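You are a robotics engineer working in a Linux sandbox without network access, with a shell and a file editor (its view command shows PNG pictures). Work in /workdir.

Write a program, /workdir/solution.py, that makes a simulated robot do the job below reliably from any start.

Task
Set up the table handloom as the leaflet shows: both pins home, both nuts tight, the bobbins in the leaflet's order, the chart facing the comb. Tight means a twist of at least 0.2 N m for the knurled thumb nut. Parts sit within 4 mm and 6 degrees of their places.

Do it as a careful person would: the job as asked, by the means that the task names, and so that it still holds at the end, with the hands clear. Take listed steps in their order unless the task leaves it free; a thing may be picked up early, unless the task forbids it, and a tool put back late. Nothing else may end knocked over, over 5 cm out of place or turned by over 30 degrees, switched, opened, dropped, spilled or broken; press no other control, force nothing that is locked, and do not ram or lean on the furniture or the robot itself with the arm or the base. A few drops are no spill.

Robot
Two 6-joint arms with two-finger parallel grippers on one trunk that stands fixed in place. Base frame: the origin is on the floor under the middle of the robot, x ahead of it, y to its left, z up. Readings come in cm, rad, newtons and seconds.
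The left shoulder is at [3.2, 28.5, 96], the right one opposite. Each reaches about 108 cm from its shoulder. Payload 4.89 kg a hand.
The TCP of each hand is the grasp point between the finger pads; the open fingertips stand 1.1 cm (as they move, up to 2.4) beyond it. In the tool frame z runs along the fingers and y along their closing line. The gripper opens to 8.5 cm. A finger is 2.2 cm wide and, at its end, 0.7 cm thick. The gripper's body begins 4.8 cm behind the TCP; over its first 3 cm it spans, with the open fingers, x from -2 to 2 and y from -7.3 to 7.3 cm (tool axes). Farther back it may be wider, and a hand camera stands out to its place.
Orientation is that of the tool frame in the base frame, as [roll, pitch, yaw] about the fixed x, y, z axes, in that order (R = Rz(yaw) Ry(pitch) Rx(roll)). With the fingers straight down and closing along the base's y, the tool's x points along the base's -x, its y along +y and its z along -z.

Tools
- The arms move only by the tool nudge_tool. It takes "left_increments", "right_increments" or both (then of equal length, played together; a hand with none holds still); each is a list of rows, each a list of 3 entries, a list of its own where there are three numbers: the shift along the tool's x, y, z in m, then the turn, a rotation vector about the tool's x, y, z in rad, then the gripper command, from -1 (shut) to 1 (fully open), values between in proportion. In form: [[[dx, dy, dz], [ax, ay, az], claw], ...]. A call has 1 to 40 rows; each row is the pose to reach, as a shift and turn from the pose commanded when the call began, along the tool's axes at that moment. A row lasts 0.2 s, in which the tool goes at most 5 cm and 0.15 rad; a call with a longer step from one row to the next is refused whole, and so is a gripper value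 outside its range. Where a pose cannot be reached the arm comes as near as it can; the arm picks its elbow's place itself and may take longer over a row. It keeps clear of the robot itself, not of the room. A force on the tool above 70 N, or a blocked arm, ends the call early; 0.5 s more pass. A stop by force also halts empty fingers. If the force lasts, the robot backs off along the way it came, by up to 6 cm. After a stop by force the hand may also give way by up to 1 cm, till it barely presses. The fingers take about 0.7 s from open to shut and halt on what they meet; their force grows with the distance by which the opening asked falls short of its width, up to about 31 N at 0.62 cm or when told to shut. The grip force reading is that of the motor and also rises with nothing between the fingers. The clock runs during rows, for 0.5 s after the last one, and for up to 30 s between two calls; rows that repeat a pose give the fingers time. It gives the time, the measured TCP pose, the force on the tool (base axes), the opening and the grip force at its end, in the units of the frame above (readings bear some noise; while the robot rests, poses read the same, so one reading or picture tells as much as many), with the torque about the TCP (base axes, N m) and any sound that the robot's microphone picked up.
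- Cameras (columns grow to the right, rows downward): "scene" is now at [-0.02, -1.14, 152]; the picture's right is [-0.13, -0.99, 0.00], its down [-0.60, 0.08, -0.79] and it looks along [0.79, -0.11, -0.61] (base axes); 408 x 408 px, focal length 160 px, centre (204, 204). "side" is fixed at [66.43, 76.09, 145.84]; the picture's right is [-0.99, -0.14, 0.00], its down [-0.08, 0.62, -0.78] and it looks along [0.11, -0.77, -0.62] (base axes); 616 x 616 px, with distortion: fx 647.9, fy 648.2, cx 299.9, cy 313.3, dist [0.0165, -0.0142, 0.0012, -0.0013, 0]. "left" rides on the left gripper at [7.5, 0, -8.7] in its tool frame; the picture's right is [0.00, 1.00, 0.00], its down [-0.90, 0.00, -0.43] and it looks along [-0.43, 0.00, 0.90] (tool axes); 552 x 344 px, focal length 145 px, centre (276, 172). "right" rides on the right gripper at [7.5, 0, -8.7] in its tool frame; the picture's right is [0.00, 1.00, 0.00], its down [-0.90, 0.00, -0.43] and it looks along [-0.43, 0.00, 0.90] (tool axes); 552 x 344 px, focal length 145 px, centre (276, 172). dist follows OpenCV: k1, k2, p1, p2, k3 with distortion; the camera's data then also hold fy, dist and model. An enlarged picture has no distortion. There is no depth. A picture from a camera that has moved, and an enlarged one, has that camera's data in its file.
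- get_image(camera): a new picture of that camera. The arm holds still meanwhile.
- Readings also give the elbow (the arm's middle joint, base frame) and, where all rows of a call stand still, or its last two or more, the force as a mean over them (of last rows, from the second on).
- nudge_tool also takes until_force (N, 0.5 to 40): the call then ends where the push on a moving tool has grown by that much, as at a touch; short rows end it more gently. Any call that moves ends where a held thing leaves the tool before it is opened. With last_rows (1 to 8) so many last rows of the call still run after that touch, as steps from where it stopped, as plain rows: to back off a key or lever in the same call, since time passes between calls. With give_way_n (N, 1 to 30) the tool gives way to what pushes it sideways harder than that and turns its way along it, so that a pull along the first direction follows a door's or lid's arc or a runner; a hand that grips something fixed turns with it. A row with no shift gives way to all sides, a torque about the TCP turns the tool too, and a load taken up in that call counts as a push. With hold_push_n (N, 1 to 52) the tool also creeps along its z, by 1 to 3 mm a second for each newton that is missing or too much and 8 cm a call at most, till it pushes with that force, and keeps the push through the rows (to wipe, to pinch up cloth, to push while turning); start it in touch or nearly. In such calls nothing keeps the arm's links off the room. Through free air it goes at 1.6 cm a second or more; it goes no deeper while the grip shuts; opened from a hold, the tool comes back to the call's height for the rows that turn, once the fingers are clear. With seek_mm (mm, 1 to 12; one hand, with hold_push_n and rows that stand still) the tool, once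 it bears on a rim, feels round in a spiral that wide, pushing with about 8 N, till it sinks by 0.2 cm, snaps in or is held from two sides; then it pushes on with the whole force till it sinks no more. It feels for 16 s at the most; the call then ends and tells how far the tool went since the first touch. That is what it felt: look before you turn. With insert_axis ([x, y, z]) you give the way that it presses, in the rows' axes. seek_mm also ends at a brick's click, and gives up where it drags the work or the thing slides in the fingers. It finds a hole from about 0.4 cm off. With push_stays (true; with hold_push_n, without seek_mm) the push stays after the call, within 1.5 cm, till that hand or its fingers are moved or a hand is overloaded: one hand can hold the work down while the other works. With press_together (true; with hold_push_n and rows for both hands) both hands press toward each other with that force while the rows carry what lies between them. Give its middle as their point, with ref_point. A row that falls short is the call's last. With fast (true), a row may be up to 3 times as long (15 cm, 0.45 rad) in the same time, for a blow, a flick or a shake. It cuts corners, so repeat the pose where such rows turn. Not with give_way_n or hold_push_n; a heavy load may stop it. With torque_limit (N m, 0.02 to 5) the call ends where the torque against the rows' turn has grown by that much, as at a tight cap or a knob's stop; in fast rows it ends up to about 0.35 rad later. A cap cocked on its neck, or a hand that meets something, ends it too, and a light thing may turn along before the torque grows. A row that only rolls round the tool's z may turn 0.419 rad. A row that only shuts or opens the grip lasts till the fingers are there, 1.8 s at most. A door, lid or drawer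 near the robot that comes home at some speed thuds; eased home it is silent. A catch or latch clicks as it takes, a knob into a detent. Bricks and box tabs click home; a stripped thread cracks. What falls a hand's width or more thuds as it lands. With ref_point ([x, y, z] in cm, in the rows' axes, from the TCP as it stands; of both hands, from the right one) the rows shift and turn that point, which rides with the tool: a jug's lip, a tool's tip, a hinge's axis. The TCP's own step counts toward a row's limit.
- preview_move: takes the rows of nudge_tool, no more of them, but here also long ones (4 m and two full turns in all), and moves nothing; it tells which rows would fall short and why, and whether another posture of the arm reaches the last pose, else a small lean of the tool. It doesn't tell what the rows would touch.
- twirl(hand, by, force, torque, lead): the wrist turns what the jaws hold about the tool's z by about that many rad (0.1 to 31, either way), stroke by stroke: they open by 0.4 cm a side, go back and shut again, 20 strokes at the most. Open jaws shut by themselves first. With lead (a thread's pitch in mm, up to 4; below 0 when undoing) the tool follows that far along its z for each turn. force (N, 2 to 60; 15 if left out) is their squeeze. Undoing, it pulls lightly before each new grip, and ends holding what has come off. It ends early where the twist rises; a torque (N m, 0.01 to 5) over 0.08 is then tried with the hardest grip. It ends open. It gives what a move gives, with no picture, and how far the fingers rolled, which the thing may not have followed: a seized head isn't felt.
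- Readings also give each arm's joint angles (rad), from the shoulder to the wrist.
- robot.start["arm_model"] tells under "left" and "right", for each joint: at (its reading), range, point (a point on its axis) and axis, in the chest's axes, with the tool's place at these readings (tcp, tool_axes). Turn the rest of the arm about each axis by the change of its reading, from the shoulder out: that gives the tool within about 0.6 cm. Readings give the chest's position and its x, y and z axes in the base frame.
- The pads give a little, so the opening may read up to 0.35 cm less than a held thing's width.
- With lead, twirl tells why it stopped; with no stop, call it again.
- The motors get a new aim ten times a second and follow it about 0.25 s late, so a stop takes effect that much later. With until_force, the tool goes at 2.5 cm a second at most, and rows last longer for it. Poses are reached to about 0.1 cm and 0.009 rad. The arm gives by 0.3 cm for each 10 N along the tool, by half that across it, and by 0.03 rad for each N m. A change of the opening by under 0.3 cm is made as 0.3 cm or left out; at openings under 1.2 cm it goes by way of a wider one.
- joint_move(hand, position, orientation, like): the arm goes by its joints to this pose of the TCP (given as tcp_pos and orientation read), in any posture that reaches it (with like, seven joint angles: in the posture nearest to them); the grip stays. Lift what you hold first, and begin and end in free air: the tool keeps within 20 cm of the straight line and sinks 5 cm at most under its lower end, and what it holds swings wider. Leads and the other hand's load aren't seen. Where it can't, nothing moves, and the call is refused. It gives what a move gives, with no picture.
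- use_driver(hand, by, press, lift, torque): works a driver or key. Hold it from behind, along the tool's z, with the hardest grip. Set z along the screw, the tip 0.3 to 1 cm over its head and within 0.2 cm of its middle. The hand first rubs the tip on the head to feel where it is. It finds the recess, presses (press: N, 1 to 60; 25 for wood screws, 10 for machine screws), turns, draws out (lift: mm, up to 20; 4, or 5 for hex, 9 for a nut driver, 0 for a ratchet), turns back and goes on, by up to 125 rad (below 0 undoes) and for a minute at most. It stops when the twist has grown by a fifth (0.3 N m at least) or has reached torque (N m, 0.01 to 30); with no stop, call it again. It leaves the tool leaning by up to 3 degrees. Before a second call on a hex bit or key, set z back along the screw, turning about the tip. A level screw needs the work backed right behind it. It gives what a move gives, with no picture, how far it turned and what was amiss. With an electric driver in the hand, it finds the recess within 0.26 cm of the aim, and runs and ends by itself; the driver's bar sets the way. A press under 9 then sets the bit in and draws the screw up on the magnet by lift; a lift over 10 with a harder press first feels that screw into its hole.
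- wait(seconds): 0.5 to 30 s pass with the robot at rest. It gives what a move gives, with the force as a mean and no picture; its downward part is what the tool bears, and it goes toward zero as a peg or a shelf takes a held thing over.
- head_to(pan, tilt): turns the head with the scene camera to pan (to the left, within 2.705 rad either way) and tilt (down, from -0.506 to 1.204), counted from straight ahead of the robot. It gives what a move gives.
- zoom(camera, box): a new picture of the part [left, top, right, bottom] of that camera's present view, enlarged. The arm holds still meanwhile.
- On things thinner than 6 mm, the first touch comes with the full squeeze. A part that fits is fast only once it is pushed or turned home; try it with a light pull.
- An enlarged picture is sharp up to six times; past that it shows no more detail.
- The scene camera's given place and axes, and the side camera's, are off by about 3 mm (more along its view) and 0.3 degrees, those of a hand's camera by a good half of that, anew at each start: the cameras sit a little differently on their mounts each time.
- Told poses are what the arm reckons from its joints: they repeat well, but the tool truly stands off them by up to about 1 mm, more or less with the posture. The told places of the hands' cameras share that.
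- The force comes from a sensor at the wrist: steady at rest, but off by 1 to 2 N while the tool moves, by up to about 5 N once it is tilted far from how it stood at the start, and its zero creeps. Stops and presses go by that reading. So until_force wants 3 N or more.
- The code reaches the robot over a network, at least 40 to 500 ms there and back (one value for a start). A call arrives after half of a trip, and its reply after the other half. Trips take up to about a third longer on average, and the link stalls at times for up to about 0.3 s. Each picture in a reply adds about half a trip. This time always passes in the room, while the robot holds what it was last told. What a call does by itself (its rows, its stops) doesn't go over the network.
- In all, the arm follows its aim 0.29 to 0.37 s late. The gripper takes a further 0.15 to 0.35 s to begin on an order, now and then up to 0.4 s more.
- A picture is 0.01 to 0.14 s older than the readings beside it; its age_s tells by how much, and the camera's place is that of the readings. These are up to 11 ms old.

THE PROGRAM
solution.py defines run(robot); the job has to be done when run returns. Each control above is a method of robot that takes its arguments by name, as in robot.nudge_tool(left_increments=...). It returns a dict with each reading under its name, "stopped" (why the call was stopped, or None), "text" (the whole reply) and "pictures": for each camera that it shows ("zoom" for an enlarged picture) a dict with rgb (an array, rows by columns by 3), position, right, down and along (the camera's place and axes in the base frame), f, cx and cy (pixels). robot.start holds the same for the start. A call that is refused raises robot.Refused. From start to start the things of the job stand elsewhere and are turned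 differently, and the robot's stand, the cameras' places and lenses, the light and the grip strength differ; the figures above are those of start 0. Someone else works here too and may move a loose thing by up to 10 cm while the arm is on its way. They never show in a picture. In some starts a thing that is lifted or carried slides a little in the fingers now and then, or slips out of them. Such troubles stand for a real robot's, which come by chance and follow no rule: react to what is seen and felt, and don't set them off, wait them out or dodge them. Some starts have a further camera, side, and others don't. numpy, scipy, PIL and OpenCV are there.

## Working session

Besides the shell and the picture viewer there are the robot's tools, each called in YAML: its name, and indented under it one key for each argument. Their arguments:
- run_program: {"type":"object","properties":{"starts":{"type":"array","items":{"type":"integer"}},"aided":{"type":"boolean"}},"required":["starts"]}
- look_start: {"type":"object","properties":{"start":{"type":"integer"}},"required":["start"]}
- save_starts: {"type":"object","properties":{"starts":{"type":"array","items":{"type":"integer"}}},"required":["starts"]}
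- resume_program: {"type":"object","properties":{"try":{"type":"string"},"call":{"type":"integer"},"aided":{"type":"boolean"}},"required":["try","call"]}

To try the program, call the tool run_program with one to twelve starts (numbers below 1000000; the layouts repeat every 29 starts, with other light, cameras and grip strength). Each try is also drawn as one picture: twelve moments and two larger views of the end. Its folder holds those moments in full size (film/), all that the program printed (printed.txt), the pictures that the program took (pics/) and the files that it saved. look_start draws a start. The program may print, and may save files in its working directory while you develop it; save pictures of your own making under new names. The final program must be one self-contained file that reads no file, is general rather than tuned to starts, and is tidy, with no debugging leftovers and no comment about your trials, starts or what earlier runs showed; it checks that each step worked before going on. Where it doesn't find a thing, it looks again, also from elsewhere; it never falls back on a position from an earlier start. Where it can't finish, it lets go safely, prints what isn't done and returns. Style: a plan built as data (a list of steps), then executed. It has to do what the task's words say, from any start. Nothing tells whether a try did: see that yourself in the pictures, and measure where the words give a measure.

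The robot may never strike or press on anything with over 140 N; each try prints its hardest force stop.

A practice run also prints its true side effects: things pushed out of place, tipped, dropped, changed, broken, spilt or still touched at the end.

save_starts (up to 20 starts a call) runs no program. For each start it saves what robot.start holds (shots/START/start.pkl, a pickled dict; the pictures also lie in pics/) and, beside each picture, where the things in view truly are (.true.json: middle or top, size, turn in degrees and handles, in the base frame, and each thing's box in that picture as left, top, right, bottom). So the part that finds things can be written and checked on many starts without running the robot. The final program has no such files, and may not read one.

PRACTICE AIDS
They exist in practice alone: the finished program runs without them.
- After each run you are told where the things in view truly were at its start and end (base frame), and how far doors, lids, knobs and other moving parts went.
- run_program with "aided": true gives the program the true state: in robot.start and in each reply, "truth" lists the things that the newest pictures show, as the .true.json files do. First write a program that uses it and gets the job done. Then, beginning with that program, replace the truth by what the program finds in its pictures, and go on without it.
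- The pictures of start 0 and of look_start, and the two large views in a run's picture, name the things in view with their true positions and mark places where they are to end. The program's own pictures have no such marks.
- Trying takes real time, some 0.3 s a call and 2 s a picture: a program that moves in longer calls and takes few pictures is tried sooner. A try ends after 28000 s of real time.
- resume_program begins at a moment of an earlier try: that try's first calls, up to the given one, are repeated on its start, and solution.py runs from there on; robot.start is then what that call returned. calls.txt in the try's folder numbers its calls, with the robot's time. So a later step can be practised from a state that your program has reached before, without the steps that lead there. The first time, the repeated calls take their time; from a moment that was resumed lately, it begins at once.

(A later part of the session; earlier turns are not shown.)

```bash
cd /workdir && cat src/c_vision.py
```

```text
# ---------------------------------------------------------------- pictures and model fitting
# A spread is the doubt in a pose: three shifts (cm) and three turns (degrees), in the axes of its anchor.

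ON_TABLE = (0.6, 0.6, 0.08, 0.3, 0.3, 3)
ON_GROUND = (0.6, 0.6, 0.02, 0.3, 0.3, 3)
ON_LOOM = (0.06, 0.06, 0.04, 0.5, 0.5, 0.7)
IN_HAND = (0.15, 0.05, 0.15, 0.4, 0.8, 0.5)
ROLLED = (0.15, 0.05, 0.15, 1.5, 0.8, 5)
SLID = (0.4, 0.05, 0.4, 0.5, 4, 0.5)
STANDING = (0.3, 0.3, 0.1, 0.12, 0.12, 0.5)
FLAT = (0.6, 0.6, 0.003, 0.01, 0.01, 3)
ASTRAY = (0.6, 0.6, 0.6, 4, 4, 4)
LEVEL = (0.6, 0.6, 0.6, 0.3, 0.3, 4)
HAND_CAMERA = (0.2, 0.2, 0.2, 0.2, 0.2, 0.2)
CALIBRATED = (0.001, 0.001, 0.001, 0.15, 0.15, 0.1)
HEAD_CAMERA = (0.4, 0.4, 0.6, 0.35, 0.35, 0.35)
FAINT, DIRECTIONS = 0.3, 10


def astray(kind):
    """The spread for a thing that may lie anyhow; a small one shows its tilt too poorly, and is taken as level."""
    return LEVEL if kind.shape.reach < 3 else ASTRAY


class Body:
    """A pose that fitting may move; it rides on its anchor, if it has one."""

    def __init__(self, pose, spread=ASTRAY, shape=None, name='', kind=None):
        self.shape, self.name, self.kind = shape, name, kind
        self.support, self.shown, self.colour, self.elusive = 0.0, 0.0, None, False
        self.way_in, self.origin, self.goal = (3 * Z,), None, None
        self.put(pose, spread)

    @property
    def frame(self):
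        return self.anchor.pose if self.anchor else np.eye(4)

    @property
    def pose(self):
        return self.frame @ self.local

    @property
    def middle(self):
        return carry(self.pose, self.shape.middle)

    def put(self, pose, spread, anchor=None, pivot=None):
        self.anchor, self.spread = anchor, np.r_[spread[:3], np.radians(spread[3:])]
        self.pivot = pivot if pivot is not None else self.shape.middle if self.shape else np.zeros(3)
        self.local = self.prior = inverse(self.frame) @ pose

    def chain(self):
        return [self] + (self.anchor.chain() if self.anchor else [])

    def drift(self):
        return np.r_[carry(self.local, self.pivot) - carry(self.prior, self.pivot),
                     to_twist(self.local @ inverse(self.prior))[3:]]

    def follow(self):
        """Lets the expected pose of a loose thing follow it along the table, at the same height and tilt."""
        x, y, _, _, _, yaw = self.drift()
        pivot = carry(self.prior, self.pivot)
        self.prior = shift(*pivot + (x, y, 0)) @ turn(Z, math.degrees(yaw)) @ shift(*-pivot) @ self.prior

    def nudge(self, twist):
        pivot = carry(self.local, self.pivot)
        self.local = shift(*pivot) @ from_twist(twist) @ shift(*-pivot) @ self.local


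def told_pose(picture):
    axes = np.column_stack([picture['right'], picture['down'], picture['along']])
    return rigid(picture['position'], Rotation.from_matrix(axes).as_matrix())


def joined(tiles, axis):
    """Pictures set edge to edge, each as bright as the one before."""
    whole = np.float32(tiles[0])
    for tile in map(np.float32, tiles[1:]):
        gain = np.median((whole.take(-1, axis) + 10) / (tile.take(0, axis) + 10))
        whole = np.concatenate([whole, gain * tile], axis)
    return whole


class Camera:
    """A camera on the head or on a hand; its mount is how it truly sits against its told place."""

    def __init__(self, robot, name, spread, carrier=None):
        picture = robot.start['pictures'][name]
        self.robot, self.name, self.focal = robot, name, picture['f']
        self.size = np.array(np.shape(picture['rgb'])[1::-1])
        self.place, self.mount = Body(np.eye(4)), Body(np.eye(4), spread)
        self.place.put(told_pose(picture), spread, carrier)

    def picture(self, points, zoom=1):
        """The part of the view that holds these points, in as many tiles as it takes to enlarge it by zoom."""
        local = carry(inverse(self.place.pose), points)
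        pixels = np.clip(self.focal * local[:, :2] / np.maximum(local[:, 2:], 1) + self.size / 2, 0, self.size)
        span = np.ptp(pixels, axis=0)
        tile = self.size * np.clip((span / self.size).max(), 1 / 6, 1 / zoom)
        columns, rows = counts = np.ceil(span / tile - 0.05).astype(int).clip(1)
        corner = np.clip(pixels.min(0) + (span - counts * tile) / 2, 0, self.size - counts * tile)
        corners = [corner + tile * (column, row) for row in range(rows) for column in range(columns)]
        tiles = [self.robot.zoom(camera=self.name, box=np.r_[at, at + tile].tolist())['pictures']['zoom'] for at in corners]
        strips = [joined([each['rgb'] for each in tiles[row * columns:][:columns]], 1) for row in range(rows)]
        return dict(tiles[0], rgb=joined(strips, 0))


class View:
    """A picture, its camera's mount, and the robot's own limbs as they stood in it."""

    def __init__(self, picture, mount, limbs):
        self.told, self.mount, self.limbs = told_pose(picture), mount, limbs
        self.focal, self.centre = picture['f'], np.array([picture['cx'], picture['cy']]) - 0.5
        self.tone = cv2.GaussianBlur(np.sqrt(picture['rgb'] + 6), (0, 0), 0.8)
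        self.size = np.array(self.tone.shape[1::-1])

    @property
    def pose(self):
        return self.told @ self.mount.pose

    def project(self, points):
        pose = self.pose
        local = (points - pose[:3, 3]) @ pose[:3, :3]
        return self.focal * local[..., :2] / np.maximum(local[..., 2:], 0.5) + self.centre

    def inside(self, pixels, border=3):
        return ((pixels > border) & (pixels < self.size - 1 - border)).all(-1)

    def sample(self, pixels):
        grid = pixels.reshape(len(pixels), -1, 2).astype(np.float32)
        values = cv2.remap(self.tone, grid, None, cv2.INTER_LINEAR, borderMode=cv2.BORDER_REPLICATE)
        return values.reshape(pixels.shape[:-1] + (-1,))

    def uncovered(self, points, others):
        free = self.inside(self.project(points))
        for shape, pose in self.limbs + [(other.shape, other.pose) for other in others]:
            back = inverse(pose)
            free[free] = ~shape.hides(carry(back, points[free]), carry(back, self.pose[:3, 3]))
        return free

    def outline(self, shape, pose):
        """The shape's edge points (own frame) that face the camera, and their normals in the picture."""
        eye = self.pose[:3, 3]
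        points, directions = shape.outline(carry(inverse(pose), eye))
        step = self.project(carry(pose, points + 0.01 * directions)) - self.project(carry(pose, points))
        keep = np.linalg.norm(step, axis=1) * np.linalg.norm(carry(pose, points) - eye, axis=1) > 0.002 * self.focal
        return points[keep], unit(step[keep])[:, ::-1] * (1, -1)

    def edges_near(self, pixels, normals, span):
        """Offsets along each normal (pixels) and strengths of the four clearest edges within the span."""
        steps = np.arange(-math.ceil(span) - 2, math.ceil(span) + 3)
        line = pixels[:, None] + steps[None, :, None] * normals[:, None]
        beside = normals[:, None, ::-1] * (1, -1)
        profile = sum(self.sample(line + offset * beside) for offset in (-1.5, 0, 1.5)) / 3
        slope = np.linalg.norm(profile[:, 2:] - profile[:, :-2], axis=2) / 2
        before, middle, after = slope[:, :-2], slope[:, 1:-1], slope[:, 2:]
        peaks = np.where((middle >= before) & (middle > after), middle, 0)
        offsets = steps[2:-2] + 0.5 * (before - after) / np.minimum(before - 2 * middle + after, -1e-6)
        best = np.argsort(-peaks, axis=1)[:, :4]
        return np.take_along_axis(offsets, best, 1), np.take_along_axis(peaks, best, 1)


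def rarity(normals):
    """Weights that let a thing's few short edges count beside its many long ones."""
    return 1 / (((normals @ normals.T) ** 8).sum(1) + 8)


class Sighting:
    """The edges of one thing in one view, matched to edges of the picture."""

    def __init__(self, view, thing, others):
        self.view, self.thing = view, thing
        points, normals = view.outline(thing.shape, thing.pose)
        keep = view.uncovered(carry(thing.pose, points), [other for other in others if other is not thing])
        self.points, self.normals = points[keep], normals[keep]
        self.scale = view.focal / np.linalg.norm(carry(thing.pose, self.points) - view.pose[:3, 3], axis=1)

    def match(self, slack):
        self.pixels = self.view.project(carry(self.thing.pose, self.points))
        self.width = np.maximum(slack * self.scale, 1.0)
        self.offsets, strength = self.view.edges_near(self.pixels, self.normals, min(2.5 * self.width.max(), 60))
        self.trust = strength ** 2 / (strength ** 2 + FAINT ** 2)

    def misses(self):
        """For each edge point: how far the picture's edge lies off (pixels) and how well it fits."""
        moved = ((self.view.project(carry(self.thing.pose, self.points)) - self.pixels) * self.normals).sum(1)
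        miss = self.offsets - moved[:, None]
        weight = self.trust * np.exp(-0.5 * (miss / self.width[:, None]) ** 2)
        share = weight ** 2 / (np.sum(weight ** 2, axis=1, keepdims=True) + 1e-12)
        return (share * miss).sum(1), weight.max(1)

    def slopes(self, free):
        """How the edge points move along their normals for a twist of each free body."""
        camera, points = self.view.pose, carry(self.thing.pose, self.points)
        local = carry(inverse(camera), points)
        lateral = (self.normals * local[:, :2]).sum(1) / local[:, 2]
        pull = self.view.focal / local[:, 2:] * np.column_stack([self.normals, -lateral]) @ camera[:3, :3].T
        movers = [(body, 1, body.frame, carry(body.pose, body.pivot)) for body in self.thing.chain()]
        slopes = np.zeros((len(points), len(free), 6))
        for body, sign, frame, pivot in movers + [(self.view.mount, -1, self.view.told, carry(camera, self.view.mount.pivot))]:
            if body in free:
                slopes[:, free.index(body)] = sign * np.hstack([pull @ frame[:3, :3],
                                                                np.cross(points - pivot, pull) @ frame[:3, :3]])
        return slopes.reshape(len(points), -1)


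def adjust(free, seen, views, others, slacks=(0.3, 0.15, 0.08, 0.04)):
    """Moves the free bodies till the edges of the seen things lie on those of the pictures.

    Of each seen thing, shown then tells how much is in view, and support what share of that the pictures bear out."""
    for body in free:
        if body.shape and not body.anchor:
            body.follow()
    stiffness = np.concatenate([body.spread for body in free]) ** -2
    for stage, slack in enumerate(slacks):
        if stage % 2 == 0:
            sightings = [Sighting(view, thing, others) for thing in seen for view in views]
            sightings = [sighting for sighting in sightings if len(sighting.points)]
        for sighting in sightings:
            sighting.match(slack)
        for _ in range(4):
            matrix, vector = np.diag(stiffness), -stiffness * np.concatenate([body.drift() for body in free])
            for sighting in sightings:
                (miss, weight), slopes = sighting.misses(), sighting.slopes(free)
                weighted = slopes.T * weight / ((0.1 * sighting.scale) ** 2 + 2)
                matrix, vector = matrix + weighted @ slopes, vector + weighted @ miss
            for body, twist in zip(free, np.linalg.solve(matrix, vector).reshape(-1, 6)):
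                body.nudge(twist)
    for thing in seen:
        own = [(rarity(each.normals), each.misses()[1]) for each in sightings if each.thing is thing]
        thing.shown = sum(share.sum() for share, _ in own)
        thing.support = sum(share @ weight for share, weight in own) / (thing.shown + 0.2)
    return sightings


def tint_of(tone):
    return -np.diff(np.log(tone), axis=-1)


def stain(tint, tints):
    """From 0 to 1, how much farther a tint lies from the nearest of these than light and camera account for."""
    distances = [np.linalg.norm(tint - np.float32(each), axis=-1) for each in tints] or [0 * tint[..., 0]]
    return np.clip((np.min(distances, axis=0) - 0.05) / 0.12, 0, 1)


class EdgeMap:
    """For each direction, how much more than by chance an edge runs within reach (pixels) of each place of a view.

    A last layer counts against the places that have none of the tints sought."""

    def __init__(self, view, reach, known, tints):
        self.view, self.pool = view, max(1, round(reach / 1.5))
        unexplained = np.ones(view.tone.shape[:2], np.float32)
        for thing in known:
            cv2.fillConvexPoly(unexplained, cv2.convexHull(np.int32(view.project(carry(thing.pose, thing.shape.skin)))), 0.3)
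        gx, gy = (cv2.Sobel(view.tone, cv2.CV_32F, *order, scale=1 / 8) for order in ((1, 0), (0, 1)))
        cosine, sine = (gx * gx - gy * gy).sum(2), 2 * (gx * gy).sum(2)
        power = np.hypot(cosine, sine)
        layers, window = [], np.ones((2 * round(reach) + 1,) * 2, np.uint8)
        for angle in np.arange(DIRECTIONS) * 2 * math.pi / DIRECTIONS:
            hit = np.maximum(2 * (cosine * math.cos(angle) + sine * math.sin(angle)) - power, 0) / (power + FAINT ** 2)
            hit = cv2.dilate(hit, window)[::self.pool, ::self.pool]
            layers.append(np.pad((hit - cv2.blur(hit, (21, 21))) * unexplained[::self.pool, ::self.pool], 1))
        stains = cv2.erode(stain(tint_of(view.tone), tints), window)
        layers.append(-np.pad(stains[::self.pool, ::self.pool], 1, constant_values=0.5 * bool(tints)))
        self.height, self.layers = len(layers[0]), np.vstack(layers)

    def echo(self, shape, pose, offsets):
        """How well the shape's edges are borne out when it is shifted from the pose by each offset."""
        points, normals = self.view.outline(shape, pose)
        weights = np.cumsum(rarity(normals[::3]).repeat(3)[:len(normals)])
        chosen = np.searchsorted(weights, (np.arange(48) + 0.5) / 48 * weights[-1])
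        layer = np.round(np.arctan2(normals[chosen, 1], normals[chosen, 0]) / math.pi * DIRECTIONS) % DIRECTIONS
        points, layer = np.vstack([points[chosen], shape.core[:10]]), np.r_[layer, [DIRECTIONS] * 10]
        back = inverse(self.view.pose)
        x, y, depth = np.float32(carry(back @ pose, points).T[:, :, None]) + np.float32(back[:3, :3] @ offsets.T)[:, None]
        scale, (cx, cy) = self.view.focal / self.pool / np.maximum(depth, 1), np.float32(self.view.centre / self.pool + 1)
        rows = np.clip(scale * y + cy, 0, self.height - 1) + np.float32(self.height * layer[:, None])
        return cv2.remap(self.layers, scale * x + cx, rows, cv2.INTER_NEAREST).mean(0)


def ways_to_lie(kind, rests, yaws, step):
    """The poses that differ by more than step, each with the thing's middle over the origin and its foot at zero."""
    poses, marks = [], np.full((1, len(kind.keys), 3), 1e3)
    keys = np.array([carry(twin, kind.keys) for twin in kind.twins])
    for rest in rests:
        rest = shift(*-carry(rest, kind.shape.middle)[:2], -carry(rest, kind.shape.skin)[:, 2].min()) @ rest
        for pose in (turn(Z, yaw) @ rest for yaw in yaws):
            if np.linalg.norm(carry(pose, keys)[:, None] - marks, axis=-1).max(-1).min() > step:
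                poses.append(pose)
                marks = np.vstack([marks, carry(pose, keys[:1])])
    return poses


def likely_poses(kind, poses, low, high, step, views, known, count):
    """Of these poses, shifted all over the box from low to high, the count that the views bear out best."""
    middle = (low + high) / 2
    maps = [EdgeMap(view, 0.5 + 0.55 * step * view.focal / np.linalg.norm(middle - view.pose[:3, 3]), known, kind.tints)
            for view in views]
    tiles = [np.array_split(np.arange(start, end, step), math.ceil((end - start) / 32)) for start, end in zip(low[:2], high)]
    heights = np.linspace(low[2], high[2], 1 + round((high[2] - low[2]) / 0.7))
    ranked = []
    for xs, ys in itertools.product(*tiles):
        places = np.stack(np.meshgrid(xs, ys, heights), -1).reshape(-1, 3)
        centre = places.mean(0)
        for pose in poses:
            score = sum(each.echo(kind.shape, shift(*centre) @ pose, places - centre) for each in maps)
            for _ in range(count):
                best = score.argmax()
                ranked.append((score[best], shift(*places[best]) @ pose))
                score[np.abs(places[:, :2] - places[best, :2]).max(1) < 1.5] = -np.inf
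    found = []
    for _, pose in sorted(ranked, key=lambda pair: -pair[0]):
        if len(found) < count and all(misplacement(kind, pose, other) > min(2, 0.5 * kind.shape.reach) for other in found):
            found.append(pose)
    return found
```

```bash
cd /workdir && cat src/f_survey.py
```

```text
# ---------------------------------------------------------------- finding the kit and reading the leaflet

FIXTURES = (BASE, HOLDER, RACK, LEAFLET)
PARTS = ((UPRIGHT, 2, HOLDER), (CHART, 1, HOLDER), (COMB, 1, HOLDER), (BOBBIN, 6, HOLDER), (PIN, 2, HOLDER),
         (NUT, 2, HOLDER), (RAIL, 1, RACK), (BEAM, 2, RACK), (ROD, 2, RACK))
TABLE_LOW, TABLE_HIGH = np.array([55, -75, TABLE_TOP]), np.array([126, 60, TABLE_TOP])
OVERLOOKS = ((78, 27, 0, 10), (70, 38, -25, 20), (82, 18, 20, 15))
COARSE, WIDE = (0.6, 0.3, 0.15, 0.08), (0.8, 0.5, 0.3, 0.15, 0.08, 0.06)
CERTAIN, SURE, DOUBTFUL = 0.56, 0.45, 0.3
SUNK = 0.33


def overlook(arm, number):
    x, y, yaw, lean = OVERLOOKS[number]
    return shift(x, y * arm.side, TABLE_TOP + 36) @ tool_axes(yaw * arm.side, lean)


def calibrate(bench):
    """Finds how each hand's camera sits on its mount by where it sees the open fingers, against two backgrounds."""
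    for arm in bench.arms:
        pads, mount, views = Body(np.eye(4), shape=pads_shape()), arm.camera.mount, []
        for tool in (arm.pose, overlook(arm, 0)):
            bench.travel(arm, tool)
            views.append(View(arm.camera.picture(around(carry(arm.pose, pads.shape.edges[:, :3]), 0.7)), mount, []))
            views[-1].told = inverse(arm.pose) @ views[-1].told
        adjust([mount], [pads], views, [], (0.3, 0.2, 0.15, 0.08, 0.06, 0.04))
        if pads.support > DOUBTFUL:
            mount.put(mount.pose, CALIBRATED, pivot=carry(inverse(LENS), Z))
        else:
            mount.put(np.eye(4), HAND_CAMERA)
    bench.achieved.add('calibrated')


def overview(bench, number):
    """Pictures of the whole table from both hands, held high over it, and from the head."""
    for arm in bench.arms:
        bench.travel(arm, overlook(arm, number))
    shots = [(arm.camera, 3, [(x, y * arm.side, TABLE_TOP) for x in (56, 102) for y in (-12, 62)]) for arm in bench.arms]
    shots.append((bench.head, 4, [(x, y, TABLE_TOP + z) for x, z in ((62, 0), (120, 26)) for y in (-52, 48)]))
    return [View(camera.picture(region, zoom), camera.mount, bench.limbs()) for camera, zoom, region in shots]


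def depth_under_ground(bench, thing):
    """How far a thing reaches under the top of the table or the floor of a tray."""
    points = carry(thing.pose, thing.shape.skin)
    feet, ground = points * (1, 1, 0) + (TABLE_TOP + TRAY_FLOOR / 2) * Z, np.full(len(points), TABLE_TOP)
    for tray in bench.all(HOLDER) + bench.all(RACK):
        ground += TRAY_FLOOR * (tray.shape.clearance(carry(inverse(tray.pose), feet)) < -0.25)
    return (ground - points[:, 2]).max()


def settle(bench, thing, views):
    """Fits a loose thing; a part that sinks into the ground in this is set on it and fitted again."""
    adjust([thing], [each for each in bench.things if thing in each.chain()] or [thing], views, bench.things, COARSE)
    if thing.kind not in FIXTURES and (depth := depth_under_ground(bench, thing)) > 0.2:
        thing.put(shift(z=depth) @ thing.pose, ON_GROUND)
        adjust([thing], [thing], views, bench.things, COARSE)
        thing.put(thing.pose, astray(thing.kind))


def fitted(bench, kind, poses, spread, views):
    """Things of a kind fitted from these first guesses, the best borne out first."""
    things = [Body(pose, spread, kind.shape, kind.name, kind) for pose in poses]
    for thing in things:
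        settle(bench, thing, views)
    return sorted(things, key=lambda thing: -thing.support)


def check_stock(bench, views):
    """Fits the loose things anew; gives up for lost those that the pictures do not bear out or that eluded a hand."""
    for thing in [thing for thing in bench.things if not thing.anchor]:
        settle(bench, thing, views)
        if thing.elusive:
            bench.eluded.append(thing)
        if thing.elusive or thing.support < min(DOUBTFUL, 0.4 * thing.shown):
            bench.lose(thing)


def find_fixtures(bench, views):
    """Finds the base, the trays and the leaflet, which all face the robot, and sets the cameras roughly by them."""
    found = []
    for kind in FIXTURES:
        if not bench.all(kind):
            poses = ways_to_lie(kind, kind.rests, range(-125, -54), 1.0)
            guesses = likely_poses(kind, poses, TABLE_LOW, TABLE_HIGH, 1.0, views, bench.things, 6)
            found.append(fitted(bench, kind, guesses, FLAT, views)[0])
            bench.things.append(found[-1])
    if found:
        mounts = [] if 'aligned' in bench.achieved else [view.mount for view in views]
        adjust(found + mounts, found, views, bench.things, WIDE)
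    bench.things = [thing for thing in bench.things if thing not in found or thing.support > DOUBTFUL]
    for base in set(bench.all(BASE)) & set(found):
        base.put(base.pose, STANDING)
        bench.loom['base'] = base
        for part in set(bench.loom.values()) - {base}:
            part.anchor = base


def housings(bench, kind):
    """The poses that a part has in a pocket of the tray, or in a seat to which a lost one was on its way."""
    pockets = [tray.pose @ shift(x, y, TRAY_FLOOR) for tray in bench.all(HOLDER) for name, x, y in POCKETS if name == kind.name]
    return pockets + [thing.goal for thing in bench.lost if thing.kind is kind and thing.goal is not None]


def as_sought(bench, kind):
    """The kind, and if it has no tints of its own, with those of its lost bobbins."""
    lost = [thing.colour[:2] for thing in bench.lost if thing.kind is kind is BOBBIN]
    return kind._replace(tints=lost) if lost and bench.wanted is not None else kind


def guesses_for(bench, kind, tray, count, views):
    """Batches of poses in which a missing part may be, the likeliest batch first."""
    lost = [thing for thing in bench.lost if thing.kind is kind]
    known = [pose for thing in lost for pose in (thing.origin, thing.pose) if pose is not None]
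    yield known + housings(bench, kind), astray(kind) if lost else ON_TABLE
    boxes = [(thing.middle - 14, thing.middle + 14, 0, PLATE_TOP) for thing in lost]
    for tray in bench.all(tray):
        if tray.kind is HOLDER:
            boxes.append((tray.middle - 16, tray.middle + 16, TRAY_FLOOR, TRAY_FLOOR))
        else:
            boxes.append((tray.middle - (16, 32, 0), tray.middle + (16, 20, 0), 0, TRAY_RIM))
    step = 0.7 if kind.shape.reach > 10 else 0.45
    poses = ways_to_lie(kind, kind.rests, range(360), step)
    for low, high, foot, top in boxes + [(TABLE_LOW, TABLE_HIGH, 0, PLATE_TOP)]:
        low, high = (np.clip(corner, TABLE_LOW, TABLE_HIGH) + height * Z for corner, height in ((low, foot), (high, top)))
        others = [thing for thing in bench.things if thing.kind not in (BASE, HOLDER, RACK)]
        guesses = likely_poses(as_sought(bench, kind), poses, low, high, step, views, others, count + 6)
        yield guesses, astray(kind) if top > foot else ON_TABLE


def is_plausible(bench, part):
    """Whether a part in this pose would have something under it, and be housed or sunk into nothing."""
    others = [thing for thing in [bench.surroundings] + bench.things if thing.kind is not RACK or part.shape.reach < 10]
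    if any(math.dist(carry(pose, part.shape.middle), part.middle) < 1 for pose in housings(bench, part.kind)):
        others = bench.all(part.kind)
    elif bench.room([(part.shape, shift(z=-1) @ part.pose)], bench.obstacles(), 0.2) >= 0.2:
        return False
    poses = [(other.shape, inverse(other.pose) @ part.pose) for other in others]
    return all(min(shape.room(part.shape, pose, 0), shape.clearance(carry(pose, part.shape.core)).min()) > -SUNK
               for shape, pose in poses)


def hue(view, points, others):
    """The colour that a view shows at those of the points that nothing covers: two tints and a lightness."""
    points = points[view.uncovered(points, others)]
    if len(points) < 8:
        return np.full(3, np.nan)
    tone = np.median(view.sample(view.project(points)), axis=0)
    return np.r_[tint_of(tone), 0.4 * np.log(tone).mean()]


def ring(radius):
    return np.array([radius * carry(spin, X) for spin in spins(Z, 20)])


def turn_right_way(bench, part, views):
    """Turns the model of a chart or a nut over if its print or its hole is seen on the other side; tells whether."""
    def facing(view, normal):
        return unit(view.pose[:3, 3] - part.middle) @ part.pose[:3, :3] @ normal

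    def is_printed(view, side):
        field = carry(part.pose, [(x, 0, z) for x in np.arange(-2.5, 3, 0.5) for z in np.arange(3, 9, 0.5)])
        return np.std(tint_of(view.sample(view.project(field)))[..., 0]) > 0.1

    def is_bored(view, side):
        end = NUT_HEIGHT * (side < 0) * Z
        inner, outer = (hue(view, carry(part.pose, end + ring(radius)), others)[2] for radius in (0.22, 0.8))
        return None if np.isnan(inner + outer) else outer - inner > 0.06

    if part.kind not in (CHART, NUT):
        return False
    normal, is_marked, axis = (-Y, is_printed, Z) if part.kind is CHART else (-Z, is_bored, X)
    others = [thing for thing in bench.things if thing is not part]
    for view in sorted(views, key=lambda each: -abs(facing(each, normal))):
        side = facing(view, normal)
        if abs(side) > 0.25 and (marked := is_marked(view, side)) is not None:
            if marked != (side > 0):
                flip = shift(*part.shape.middle) @ turn(axis, 180) @ shift(*-part.shape.middle)
                part.local, part.prior = part.local @ flip, part.prior @ flip
            return marked != (side > 0)
    return False


def appraise(bench, part, views):
    """Notes a candidate's colour, and gives its support, less for a wrong colour and for having eluded a hand."""
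    colours = [hue(view, carry(part.pose, part.shape.core), bench.things) for view in views]
    if np.isnan(colours).all():
        return 0.0
    part.colour = np.nanmedian(colours, axis=0)
    eluded = sum(thing.kind is part.kind and math.dist(thing.middle, part.middle) < 2 for thing in bench.eluded)
    return part.support - 0.4 * stain(part.colour[:2], as_sought(bench, part.kind).tints) - 0.06 * min(eluded, 2)


def enlist(bench, candidates, least, views):
    """Counts the best of the (merit, part) candidates to the things on the bench, till there are enough of each kind."""
    for merit, part in sorted(candidates, key=lambda pair: 0.04 * (pair[1].pose[2, 2] < 0.9) - pair[0]):
        if merit > least and part.kind.name in missing(bench) and is_plausible(bench, part):
            turn_right_way(bench, part, views)
            bench.things.append(part)


def find_parts(bench, views, rounds=None, least=SURE):
    """Searches ever farther for the missing parts; short of a certain find, takes the best that there is."""
    searches = [(kind, itertools.islice(guesses_for(bench, kind, tray, count, views), rounds)) for kind, count, tray in PARTS]
    candidates = []
    while batches := [(kind, batch) for kind, search in searches if kind.name in missing(bench) and (batch := next(search, None))]:
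        found = [part for kind, batch in batches for part in fitted(bench, kind, *batch, views) if part.support > SURE]
        candidates += [(appraise(bench, part, views), part) for part in found]
        enlist(bench, candidates, CERTAIN, views)
    enlist(bench, candidates, least, views)


def read_leaflet(bench):
    """Reads the colours of the six bobbins, from left to right, off the leaflet's view from above."""
    leaflet, = bench.all(LEAFLET)
    panel = around(carry(leaflet.pose, [on_plan(14 * a, 8 * b) for a, b in SQUARE]), 0.8)
    others, readings = [thing for thing in bench.things if thing is not leaflet], []
    for camera in [arm.camera for arm in bench.arms] + [bench.head]:
        view, copy = View(camera.picture(panel), camera.mount, bench.limbs()), Body(leaflet.pose, STANDING, leaflet.shape)
        adjust([copy], [copy], [view], others, COARSE)
        dots = [carry(copy.pose, [on_plan(peg + x, y) for x, y, _ in ring(0.85)]) for peg in PEG_XS]
        reading = np.array([hue(view, dot, others) for dot in dots])
        if copy.support > SURE and np.isfinite(reading).all():
            readings.append(reading)
    if readings:
        bench.wanted = np.median(readings, axis=0)


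def bobbin_for(bench, peg):
    """The loose bobbin, if there is one, whose colour the leaflet shows on this peg."""
    if bench.wanted is None or not bench.spare(BOBBIN):
        return []
    seen = np.array([bobbin.colour for bobbin in bench.spare(BOBBIN)])
    cast = np.mean([bobbin.colour for bobbin in bench.all(BOBBIN)], axis=0) - bench.wanted.mean(0)
    pegs = [each for each in range(len(PEG_XS)) if f'bobbin {each + 1}' not in bench.loom]
    rows, columns = linear_sum_assignment(((seen - cast - bench.wanted[pegs, None]) ** 2).sum(2))
    return [bench.spare(BOBBIN)[column] for row, column in zip(rows, columns) if pegs[row] == peg]


def align_cameras(bench, views):
    """Turns the three cameras on their mounts till they agree on the parts that are found at a first glance."""
    find_parts(bench, views, 2, CERTAIN)
    seen = [thing for thing in bench.things if thing.kind not in (HOLDER, RACK, LEAFLET)]
    adjust(seen + [view.mount for view in views], seen, views, bench.things, (0.3, 0.2, 0.15, 0.08, 0.06, 0.04))
    bench.achieved.add('aligned')


def missing(bench):
    counts = [(kind, 1) for kind in (BASE, LEAFLET)] + [(kind, count) for kind, count, _ in PARTS]
    return [kind.name for kind, count in counts if len(bench.all(kind)) < count]


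def take_stock(bench):
    """Looks over the table, from one place after another, till nothing is missing."""
    for arm in bench.arms:
        if arm.has_dropped:
            arm.load.put(arm.load.pose, ASTRAY)
            bench.lose(arm.load)
            arm.load = None
    for number in range(len(OVERLOOKS)):
        views = overview(bench, number)
        check_stock(bench, views)
        find_fixtures(bench, views)
        if 'aligned' not in bench.achieved and bench.all(BASE):
            align_cameras(bench, views)
        find_parts(bench, views)
        if bench.wanted is None and bench.all(LEAFLET):
            read_leaflet(bench)
        if not missing(bench) and bench.wanted is not None:
            bench.lost = []
            break
    if not bench.all(BASE):
        raise Trouble('the base is nowhere to be seen')
    bench.achieved.add('surveyed')
```

```bash
cd /workdir && cat src/d_arm.py src/e_bench.py
```

```text
# ---------------------------------------------------------------- the arms

DOWN = rigid(axes=np.diag([-1.0, 1.0, -1.0]))
LENS = rigid((7.5, 0, -8.7), np.array([[0, -0.902, -0.431], [1, 0, 0], [0, -0.431, 0.902]]))
UPPER_ARM, FOREARM, WRIST_ASIDE, WRIST_LINK, HAND_LENGTH = 42.5, 39.2, 13.4, 10.0, 24.2
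Posture = namedtuple('Posture', 'elbow pitch sway roll forearm wrist')


def strain(posture):
    """A cost that grows as the arm nears its full stretch or the ends of its wrist's range."""
    excess = (0.8 - posture.elbow, 0.55 - posture.elbow, abs(posture.sway) - 0.8, abs(posture.roll) - 2.2)
    return np.maximum(excess, 0) @ (2, 8, 2, 1)


def tool_axes(yaw=0.0, lean=0.0):
    """Fingers down with the camera toward the robot, then leant to point ahead and turned to the left."""
    return turn(Z, yaw) @ turn(Y, -lean) @ DOWN


@functools.cache
def hand_shape(gap):
    half, tip, crank = gap / 2, fingertip(gap), 0.8 * (1 - gap / WIDEST) - 0.12
    knee = np.array([3.7, -8.4]) + 3.17 * np.array([math.cos(crank), math.sin(crank)])
    pad = [(half, tip), (half + 0.7, tip), (half + 0.7, tip - 3.75), (half, tip - 3.75)]
    backing = [(half + 0.7, tip - 0.4), (half + 1.25, tip - 0.8), (half + 1.3, tip - 3.75), (half + 0.7, tip - 3.75)]
    linkage = [(half + 0.1, tip - 3.75), (half + 1.4, tip - 3.7), (half + 3.2, tip - 4.7), knee + (0.1, 0.3),
               knee - (0.1, 0.6), (3, -9.5), (0.6, -7.8)]
    shape = Shape(0.3).box((-1.9, 1.9), (-3.9, 3.9), (-10, -4.8), False)
    for side, (wide, outline) in itertools.product((-1, 1), ((1.1, pad), (0.75, backing), (1.95, linkage))):
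        shape.slab((-wide, wide), [(side * y, z) for y, z in outline], False)
    shape.solid(carry(LENS, list(itertools.product((-1.5, 1.5), (-1.5, 1.5), (-2.8, -0.6)))), False)
    shape.box((3.5, 7), (-1, 1), (-12.5, -9.6), False).box((-5.5, -3), (-2.2, 2.2), (-12.4, -8), False)
    shape.spacing = 1.0
    return shape.round(0 * Z, Z, [(-20, 3.9), (-8.5, 3.9)]).round(0 * Z, Z, [(-31, 5), (-20, 4.5)]).finish()


def pads_shape():
    """The edges of the wide open finger pads that the hand's own camera sees."""
    shape = Shape(0.1).box((-1.9, 1.9), (-3.9, 3.9), (-10, -4.8), False)
    for inner, outer in ((4.27, 4.87), (-4.27, -4.87)):
        shape.line((-1.1, inner, -1.4), (-1.1, inner, 0.95))
        shape.line((-0.95, inner, 1.1), (0.95, inner, 1.1))
        shape.line((1.1, 1.02 * inner, 1.2), (1.1, 0.98 * outer, 1.2))
        shape.line((1.1, outer, 0.6), (1.1, outer, 1.1))
    return shape.finish()


FOREARM_SHAPE = Shape(2).round(0 * Z, Z, [(-6, 6.5), (FOREARM + 4, 5)]).finish()
WRIST_SHAPE = (Shape(2).round(0 * Z, Z, [(-WRIST_LINK - 6, 5), (0, 5)])
               .round(-WRIST_LINK * Z, Y, [(-WRIST_ASIDE - 5, 5), (0, 5)]).finish())


class Arm:
    """One arm: its readings, its reach, its moves and its camera."""

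    def __init__(self, robot, name, side):
        self.robot, self.name, self.side = robot, name, side
        self.root = np.array([6.0, 42.0 * side, 96.0])
        self.hand, self.load, self.claw, self.grasp, self.tare = Body(np.eye(4)), None, 1.0, 0.0, 0.0
        self.read(robot.start)
        self.camera = Camera(robot, name, HAND_CAMERA, self.hand)

    @property
    def pose(self):
        return self.hand.local

    @property
    def grip(self):
        return Grip(inverse(self.load.local), self.gap, 0.0)

    @property
    def has_dropped(self):
        return self.load is not None and self.gap < min(0.4 * self.grasp, 0.3)

    def read(self, reply):
        axes = Rotation.from_euler('xyz', reply[f'{self.name}_orientation']).as_matrix()
        self.hand.local = rigid(reply[f'{self.name}_tcp_pos'], axes)
        self.gap = float(np.clip(reply[f'{self.name}_finger_gap'], 0, WIDEST))
        self.lift, self.stopped = reply[f'{self.name}_contact_force'][2], reply.get('stopped')
        return reply

    def posture(self, tool):
        """The elbow-up posture that gives a tool pose, or None if it lies too near a limit."""
        centre = tool[:3, 3] - HAND_LENGTH * tool[:3, 2] - self.root
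        radius = math.hypot(centre[0], centre[1])
        if radius < 2 * WRIST_ASIDE:
            return None
        bearing = math.atan2(centre[1], centre[0]) + self.side * math.asin(WRIST_ASIDE / radius)
        plane = np.array([[math.cos(bearing), math.sin(bearing), 0], [-math.sin(bearing), math.cos(bearing), 0], Z])
        (out, _, up), axes = plane @ centre, plane @ tool[:3, :3]
        slant = math.atan2(-axes[2, 2], axes[0, 2]) % (2 * math.pi)
        link = np.array([math.sin(slant), 0, math.cos(slant)])
        out, up = out - WRIST_LINK * link[0], up - WRIST_LINK * link[2]
        elbow = math.acos(np.clip((out ** 2 + up ** 2 - UPPER_ARM ** 2 - FOREARM ** 2) / (2 * UPPER_ARM * FOREARM), -1, 1))
        lift = math.atan2(out, up) - math.atan2(FOREARM * math.sin(elbow), UPPER_ARM + FOREARM * math.cos(elbow))
        pitch = (lift + elbow + math.pi - slant) % (2 * math.pi) - math.pi / 2
        sway, roll = math.asin(np.clip(axes[1, 2], -1, 1)), self.side * math.atan2(-link @ axes[:, 1], -link @ axes[:, 0])
        if not (0.28 < elbow < 2.6 and -0.9 < pitch < 3.6 and abs(sway) < 1.25 and abs(roll) < 2.9):
            return None
        frame = rigid(self.root, plane.T)
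        forearm = frame @ shift(UPPER_ARM * math.sin(lift), 0, UPPER_ARM * math.cos(lift)) @ turn(Y, math.degrees(lift + elbow))
        across = -self.side * Y
        wrist = frame @ rigid(plane @ centre, np.column_stack([np.cross(across, link), across, link]))
        return Posture(elbow, pitch, sway, roll, forearm, wrist)

    def limbs(self, tool=None, gap=None):
        """The shapes and poses of the hand, wrist and forearm."""
        tool = self.pose if tool is None else tool
        posture = self.posture(tool)
        links = [(WRIST_SHAPE, posture.wrist), (FOREARM_SHAPE, posture.forearm)] if posture else []
        return [(hand_shape(round(5 * (self.gap if gap is None else gap)) / 5), tool)] + links

    def move(self, waypoints, pace=4.0, rest=0, **options):
        """Goes through tool poses, easing in and out of each, at most pace cm a row."""
        poses, base = [], self.pose
        for start, end in itertools.pairwise([base] + list(waypoints)):
            distance, angle = gap_between(start, end)
            count = math.ceil(1.5 * max(distance / pace, angle / 7.5, 0.1))
            poses += [blend(start, end, share ** 2 * (3 - 2 * share)) for share in np.arange(1, count + 1) / count]
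        poses += poses[-1:] * rest
        while poses:
            twists = [to_twist(inverse(base) @ pose) for pose in poses[:40]]
            twists = list(itertools.takewhile(lambda twist: np.linalg.norm(twist[3:]) < 2.8, twists))
            rows = [[(twist[:3] / 100).tolist(), twist[3:].tolist(), self.claw] for twist in twists]
            reply = self.read(self.robot.nudge_tool(**{f'{self.name}_increments': rows}, **options))
            base, poses = poses[len(rows) - 1], [] if self.stopped else poses[len(rows):]
        if self.has_dropped:
            raise Trouble(f'the {self.load.name} slipped out of the fingers')
        return reply

    def set_gap(self, gap):
        self.claw = min(2 * gap / WIDEST - 1, 1.0)
        self.move([self.pose], rest=3)

    def twirl(self, angle, torque, lead):
        """Screws the thing between the fingers in by one stroke; gives the angle (rad) that they rolled."""
        reply = self.read(self.robot.twirl(hand=self.name, by=angle, torque=torque, lead=lead))
        self.claw = 2 * self.gap / WIDEST - 1
        return reply['fingers rolled']


# ---------------------------------------------------------------- the bench: what is where, and ways through it

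TABLE_TOP = 74.0
OPENING, SNUG, AMPLE, CROSSING, SWEEP = 1.4, 0.6, 0.6, 15, 57
BACK_OFF, LOOK_OFF = shift(z=-3), shift(-2.5, 0, -6)
EASY_AIM = tool_axes(lean=15)[:3, 2]
CUBE = np.array(list(itertools.product((-1, 1), repeat=3)))
ROOM_SHAPE = Shape(50).box((30, 160), (-110, 110), (-8, 0), False).box((106, 160), (-110, 110), (50, 90), False).finish()


def cheapest(options, surcharge):
    """Of (cost, option) pairs, the one whose cost and surcharge together are about the least."""
    best = (math.inf, None)
    for cost, option in sorted(options, key=lambda pair: pair[0]):
        if cost + 0.15 >= best[0]:
            break
        best = min(best, (cost + surcharge(option), option), key=lambda pair: pair[0])
    return best


def stand_off(arm, tool):
    """Where the hand waits and looks before it closes in; nearer to the shoulder if the arm is too short."""
    poses = [shift(*pull * unit(arm.root - tool[:3, 3])) @ tool @ LOOK_OFF for pull in (0, 2, 4)]
    return next(filter(arm.posture, poses), poses[-1])


def stride(start, end):
    distance, angle = gap_between(start, end)
    return math.hypot(distance, angle / 5)


def gates(arm, tool):
    """Poses above a tool pose, drawn back toward the shoulder, and leant or turned for a longer reach."""
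    outward = unit((tool[:3, 3] - arm.root) * (1, 1, 0))
    axes = rigid(axes=tool[:3, :3])
    leanings = [axes, turn(np.cross(outward, Z), 20) @ axes, tool_axes(heading(outward), 25)]
    return [tool @ shift(z=-back) for back in (6, 14)] + [
        shift(*tool[:3, 3] + rise * Z - pull * outward) @ leaning
        for rise, pull, leaning in itertools.product((5, 11, 18, 26), (0, 12), leanings)]


class Bench:
    """The two arms and everything that has been found on the table."""

    def __init__(self, robot):
        self.robot = robot
        self.arms = [Arm(robot, 'left', 1), Arm(robot, 'right', -1)]
        self.head = Camera(robot, 'scene', HEAD_CAMERA)
        self.surroundings = Body(shift(z=TABLE_TOP), shape=ROOM_SHAPE, name='table and shelf')
        self.things, self.lost, self.eluded, self.tried = [], [], [], []
        self.loom, self.wanted, self.achieved = {}, None, set()

    @property
    def base(self):
        return self.loom['base']

    def all(self, kind):
        return [thing for thing in self.things if thing.kind is kind]

    def spare(self, kind):
        return [thing for thing in self.all(kind) if thing not in self.loom.values()]

    def lose(self, thing):
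        """Notes that a thing is not where it was thought to be."""
        self.things.remove(thing)
        self.loom = {name: part for name, part in self.loom.items() if part is not thing or name == 'base'}
        self.lost.append(thing)

    def other(self, arm):
        return self.arms[arm is self.arms[0]]

    def holder(self, part):
        return next((arm for arm in self.arms if arm.load is part), None)

    def obstacles(self, part=None):
        return [(thing.shape, thing.pose) for thing in [self.surroundings] + self.things if thing is not part]

    @staticmethod
    def room(movers, obstacles, enough):
        for shape, pose in movers:
            back = inverse(pose)
            for other, place in obstacles:
                enough = shape.room(other, back @ place, enough)
        return enough

    def room_around(self, arm, tool, enough):
        """The room, up to enough, that an arm and its load would have in a tool pose."""
        load = [(arm.load.shape, tool @ arm.load.local)] if arm.load else []
        return self.room(arm.limbs(tool) + load, self.obstacles(arm.load) + self.other(arm).limbs(), enough)

    def route(self, arm, target, margin):
        """The shortest clear way to a tool pose through gates above both ends, or None.

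        The room that is asked for grows to the margin with the distance from the ends."""
        ends = [arm.pose, target]

        def is_free(tool):
            need = min(margin, 0.25 * min(gap_between(tool, end)[0] for end in ends) - 0.15)
            return self.room_around(arm, tool, need) >= need

        def is_clear(start, end):
            tools = [blend(start, end, share) for share in np.linspace(0, 1, 2 + int(stride(start, end) / 1.5))]
            postures = [arm.posture(tool) for tool in tools[1:]]
            return (all(postures) and all(abs(one.roll - two.roll) < 1 for one, two in itertools.pairwise(postures))
                    and all(map(is_free, tools[:0:-4])) and all(map(is_free, tools[1:])))

        nodes = ends + [gate for end in ends for gate in gates(arm, end) if arm.posture(gate) and is_free(gate)]
        queue, routes = [(0.0, 0.0, 0, 0)], {}
        while queue and 1 not in routes:
            _, spent, node, before = heapq.heappop(queue)
            if node not in routes and (node == 0 or is_clear(nodes[before], nodes[node])):
                routes[node] = routes[before] + [nodes[node]] if node else []
                for onward in set(range(len(nodes))) - set(routes):
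                    cost = spent + stride(nodes[node], nodes[onward]) + 3
                    heapq.heappush(queue, (cost + 1.5 * stride(nodes[onward], target), cost, onward, node))
        return routes.get(1)

    def back_out(self, arm):
        """Feels the hand out of a tight place, by the straight way that has the most room."""
        def roominess(end):
            return sum(self.room_around(arm, blend(arm.pose, end, share), 1) for share in (0.15, 0.3, 0.5, 0.75, 1))

        ways = [arm.pose @ shift(z=-6)] + [shift(*6 * unit(way)) @ arm.pose for way in (Z, Z - X, -X, Z + Y, Z - Y)]
        arm.move([max(filter(arm.posture, ways), key=roominess, default=ways[0])], pace=0.5, until_force=8)

    def travel(self, arm, target):
        if stride(arm.pose, target) < 0.2:
            return
        route = self.route(arm, target, 1.8) or self.route(arm, target, 0.7)
        if not route and self.room_around(arm, arm.pose, 2) < 2:
            self.back_out(arm)
            route = self.route(arm, target, 0.7)
        if not route:
            raise Trouble(f'the {arm.name} hand has no clear way')
        arm.move(route)
        if not arm.stopped and gap_between(arm.pose, target)[0] > 0.25:
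            arm.move([target], pace=1.0)
        if gap_between(arm.pose, target)[0] > 0.6:
            raise Trouble(f'the {arm.name} hand did not arrive ({arm.stopped})')

    def lookout(self, arm):
        """Where an idle hand waits, with its camera on the loom."""
        x, y = self.base.pose[:2, 3]
        return shift(x - 17, y + 40 * arm.side, TABLE_TOP + 32) @ turn(X, -30 * arm.side) @ tool_axes(lean=15)

    def park(self, arm):
        if gap_between(arm.pose, self.lookout(arm))[0] > 3:
            self.travel(arm, self.lookout(arm))

    def limbs(self):
        return [limb for arm in self.arms for limb in arm.limbs()]

    def look(self, arm, regions):
        """Pictures of each region by the working hand's camera."""
        return [View(arm.camera.picture(region), arm.camera.mount, self.limbs()) for region in regions]

    def watch(self, arm, region):
        """Pictures of a region by the idle hand's camera and the head's, with mounts that a fit may shift."""
        return [View(camera.picture(region), Body(camera.mount.pose, HAND_CAMERA), self.limbs())
                for camera in (self.other(arm).camera, self.head)]


def around(points, margin):
    return (np.reshape(points, (-1, 1, 3)) + margin * CUBE).reshape(-1, 3)


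def extent(thing, margin):
    return around(carry(thing.pose, thing.shape.middle + CUBE * (thing.shape.high - thing.shape.middle)), margin)


class Stop:
    """A pose in which a part is taken or left, and the offsets by which it comes there.

    A part that is to be screwed on wants a plumb hand that can roll either way from the loom's y."""

    def __init__(self, bench, part, pose, way=(3 * Z,), opening=OPENING, screwed=False, blockers=()):
        self.bench, self.part, self.pose, self.way, self.opening = bench, part, pose, way, opening
        self.screwed, self.blockers, self.known = screwed, list(blockers), {}
        self.poses = pose @ np.array(spins(Z, 180) if screwed else part.kind.twins)

    def awkwardness(self, grip):
        """For each way round that the part may lie, how far the tool is from hanging easily."""
        tools = self.poses @ grip.pose
        lean = np.arccos(np.clip(tools[:, :3, 2] @ EASY_AIM, -1, 1))
        return np.where(self.screwed & (tools[:, 2, 2] > -0.995), np.inf, (lean / 0.7) ** 2 + 0.4 * (1 + tools[:, 0, 0]))

    def hindrance(self, arm, grip, pose):
        """What speaks against a grip here: little room, a strained arm, and having been tried in vain before."""
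        tool, opened = pose @ grip.pose, min(grip.width + self.opening, WIDEST)
        stations = [(at, opened, [(self.part.shape, pose)]) for at in (tool, tool @ BACK_OFF, stand_off(arm, tool))]
        stations += [(shift(*offset) @ tool, grip.width, []) for offset in [0 * Z, *self.way]]
        postures = [arm.posture(station[0]) for station in stations]
        postures += [arm.posture(tool @ BACK_OFF @ turn(Z, roll)) for roll in (-SWEEP, SWEEP) if self.screwed]
        if not all(postures) or arm.side * (self.bench.base.middle[1] - tool[1, 3]) > CROSSING:
            return math.inf
        obstacles, room = self.bench.obstacles(self.part) + self.blockers, AMPLE
        for station, gap, part in stations:
            room = self.bench.room(arm.limbs(station, gap), obstacles + part, room)
            if room < 0.1:
                return math.inf
        return 2 * (AMPLE - room) + max(map(strain, postures)) + 0.7 * sum(stride(tool, other) < 2.5 for other in self.bench.tried)

    def best(self, arm, grip):
        """The cost of this grip here, and the part's pose that goes with it."""
        key = (arm.name, grip.pose.tobytes())
            self.known[key] = cheapest(zip(self.awkwardness(grip), self.poses), lambda pose: self.hindrance(arm, grip, pose))


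def best_hold(holds, stops):
    """Of (arm, grip) pairs, the easiest one that serves at all these stops, or None."""
    def surcharge(hold):
        total = 0.0
        for stop in stops:
            total += stop.best(*hold)[0] - stop.awkwardness(hold[1]).min() if total < math.inf else 0
        return total

    return cheapest([(hold[1].cost + sum(stop.awkwardness(hold[1]).min() for stop in stops), hold) for hold in holds],
                    surcharge)[1]
```

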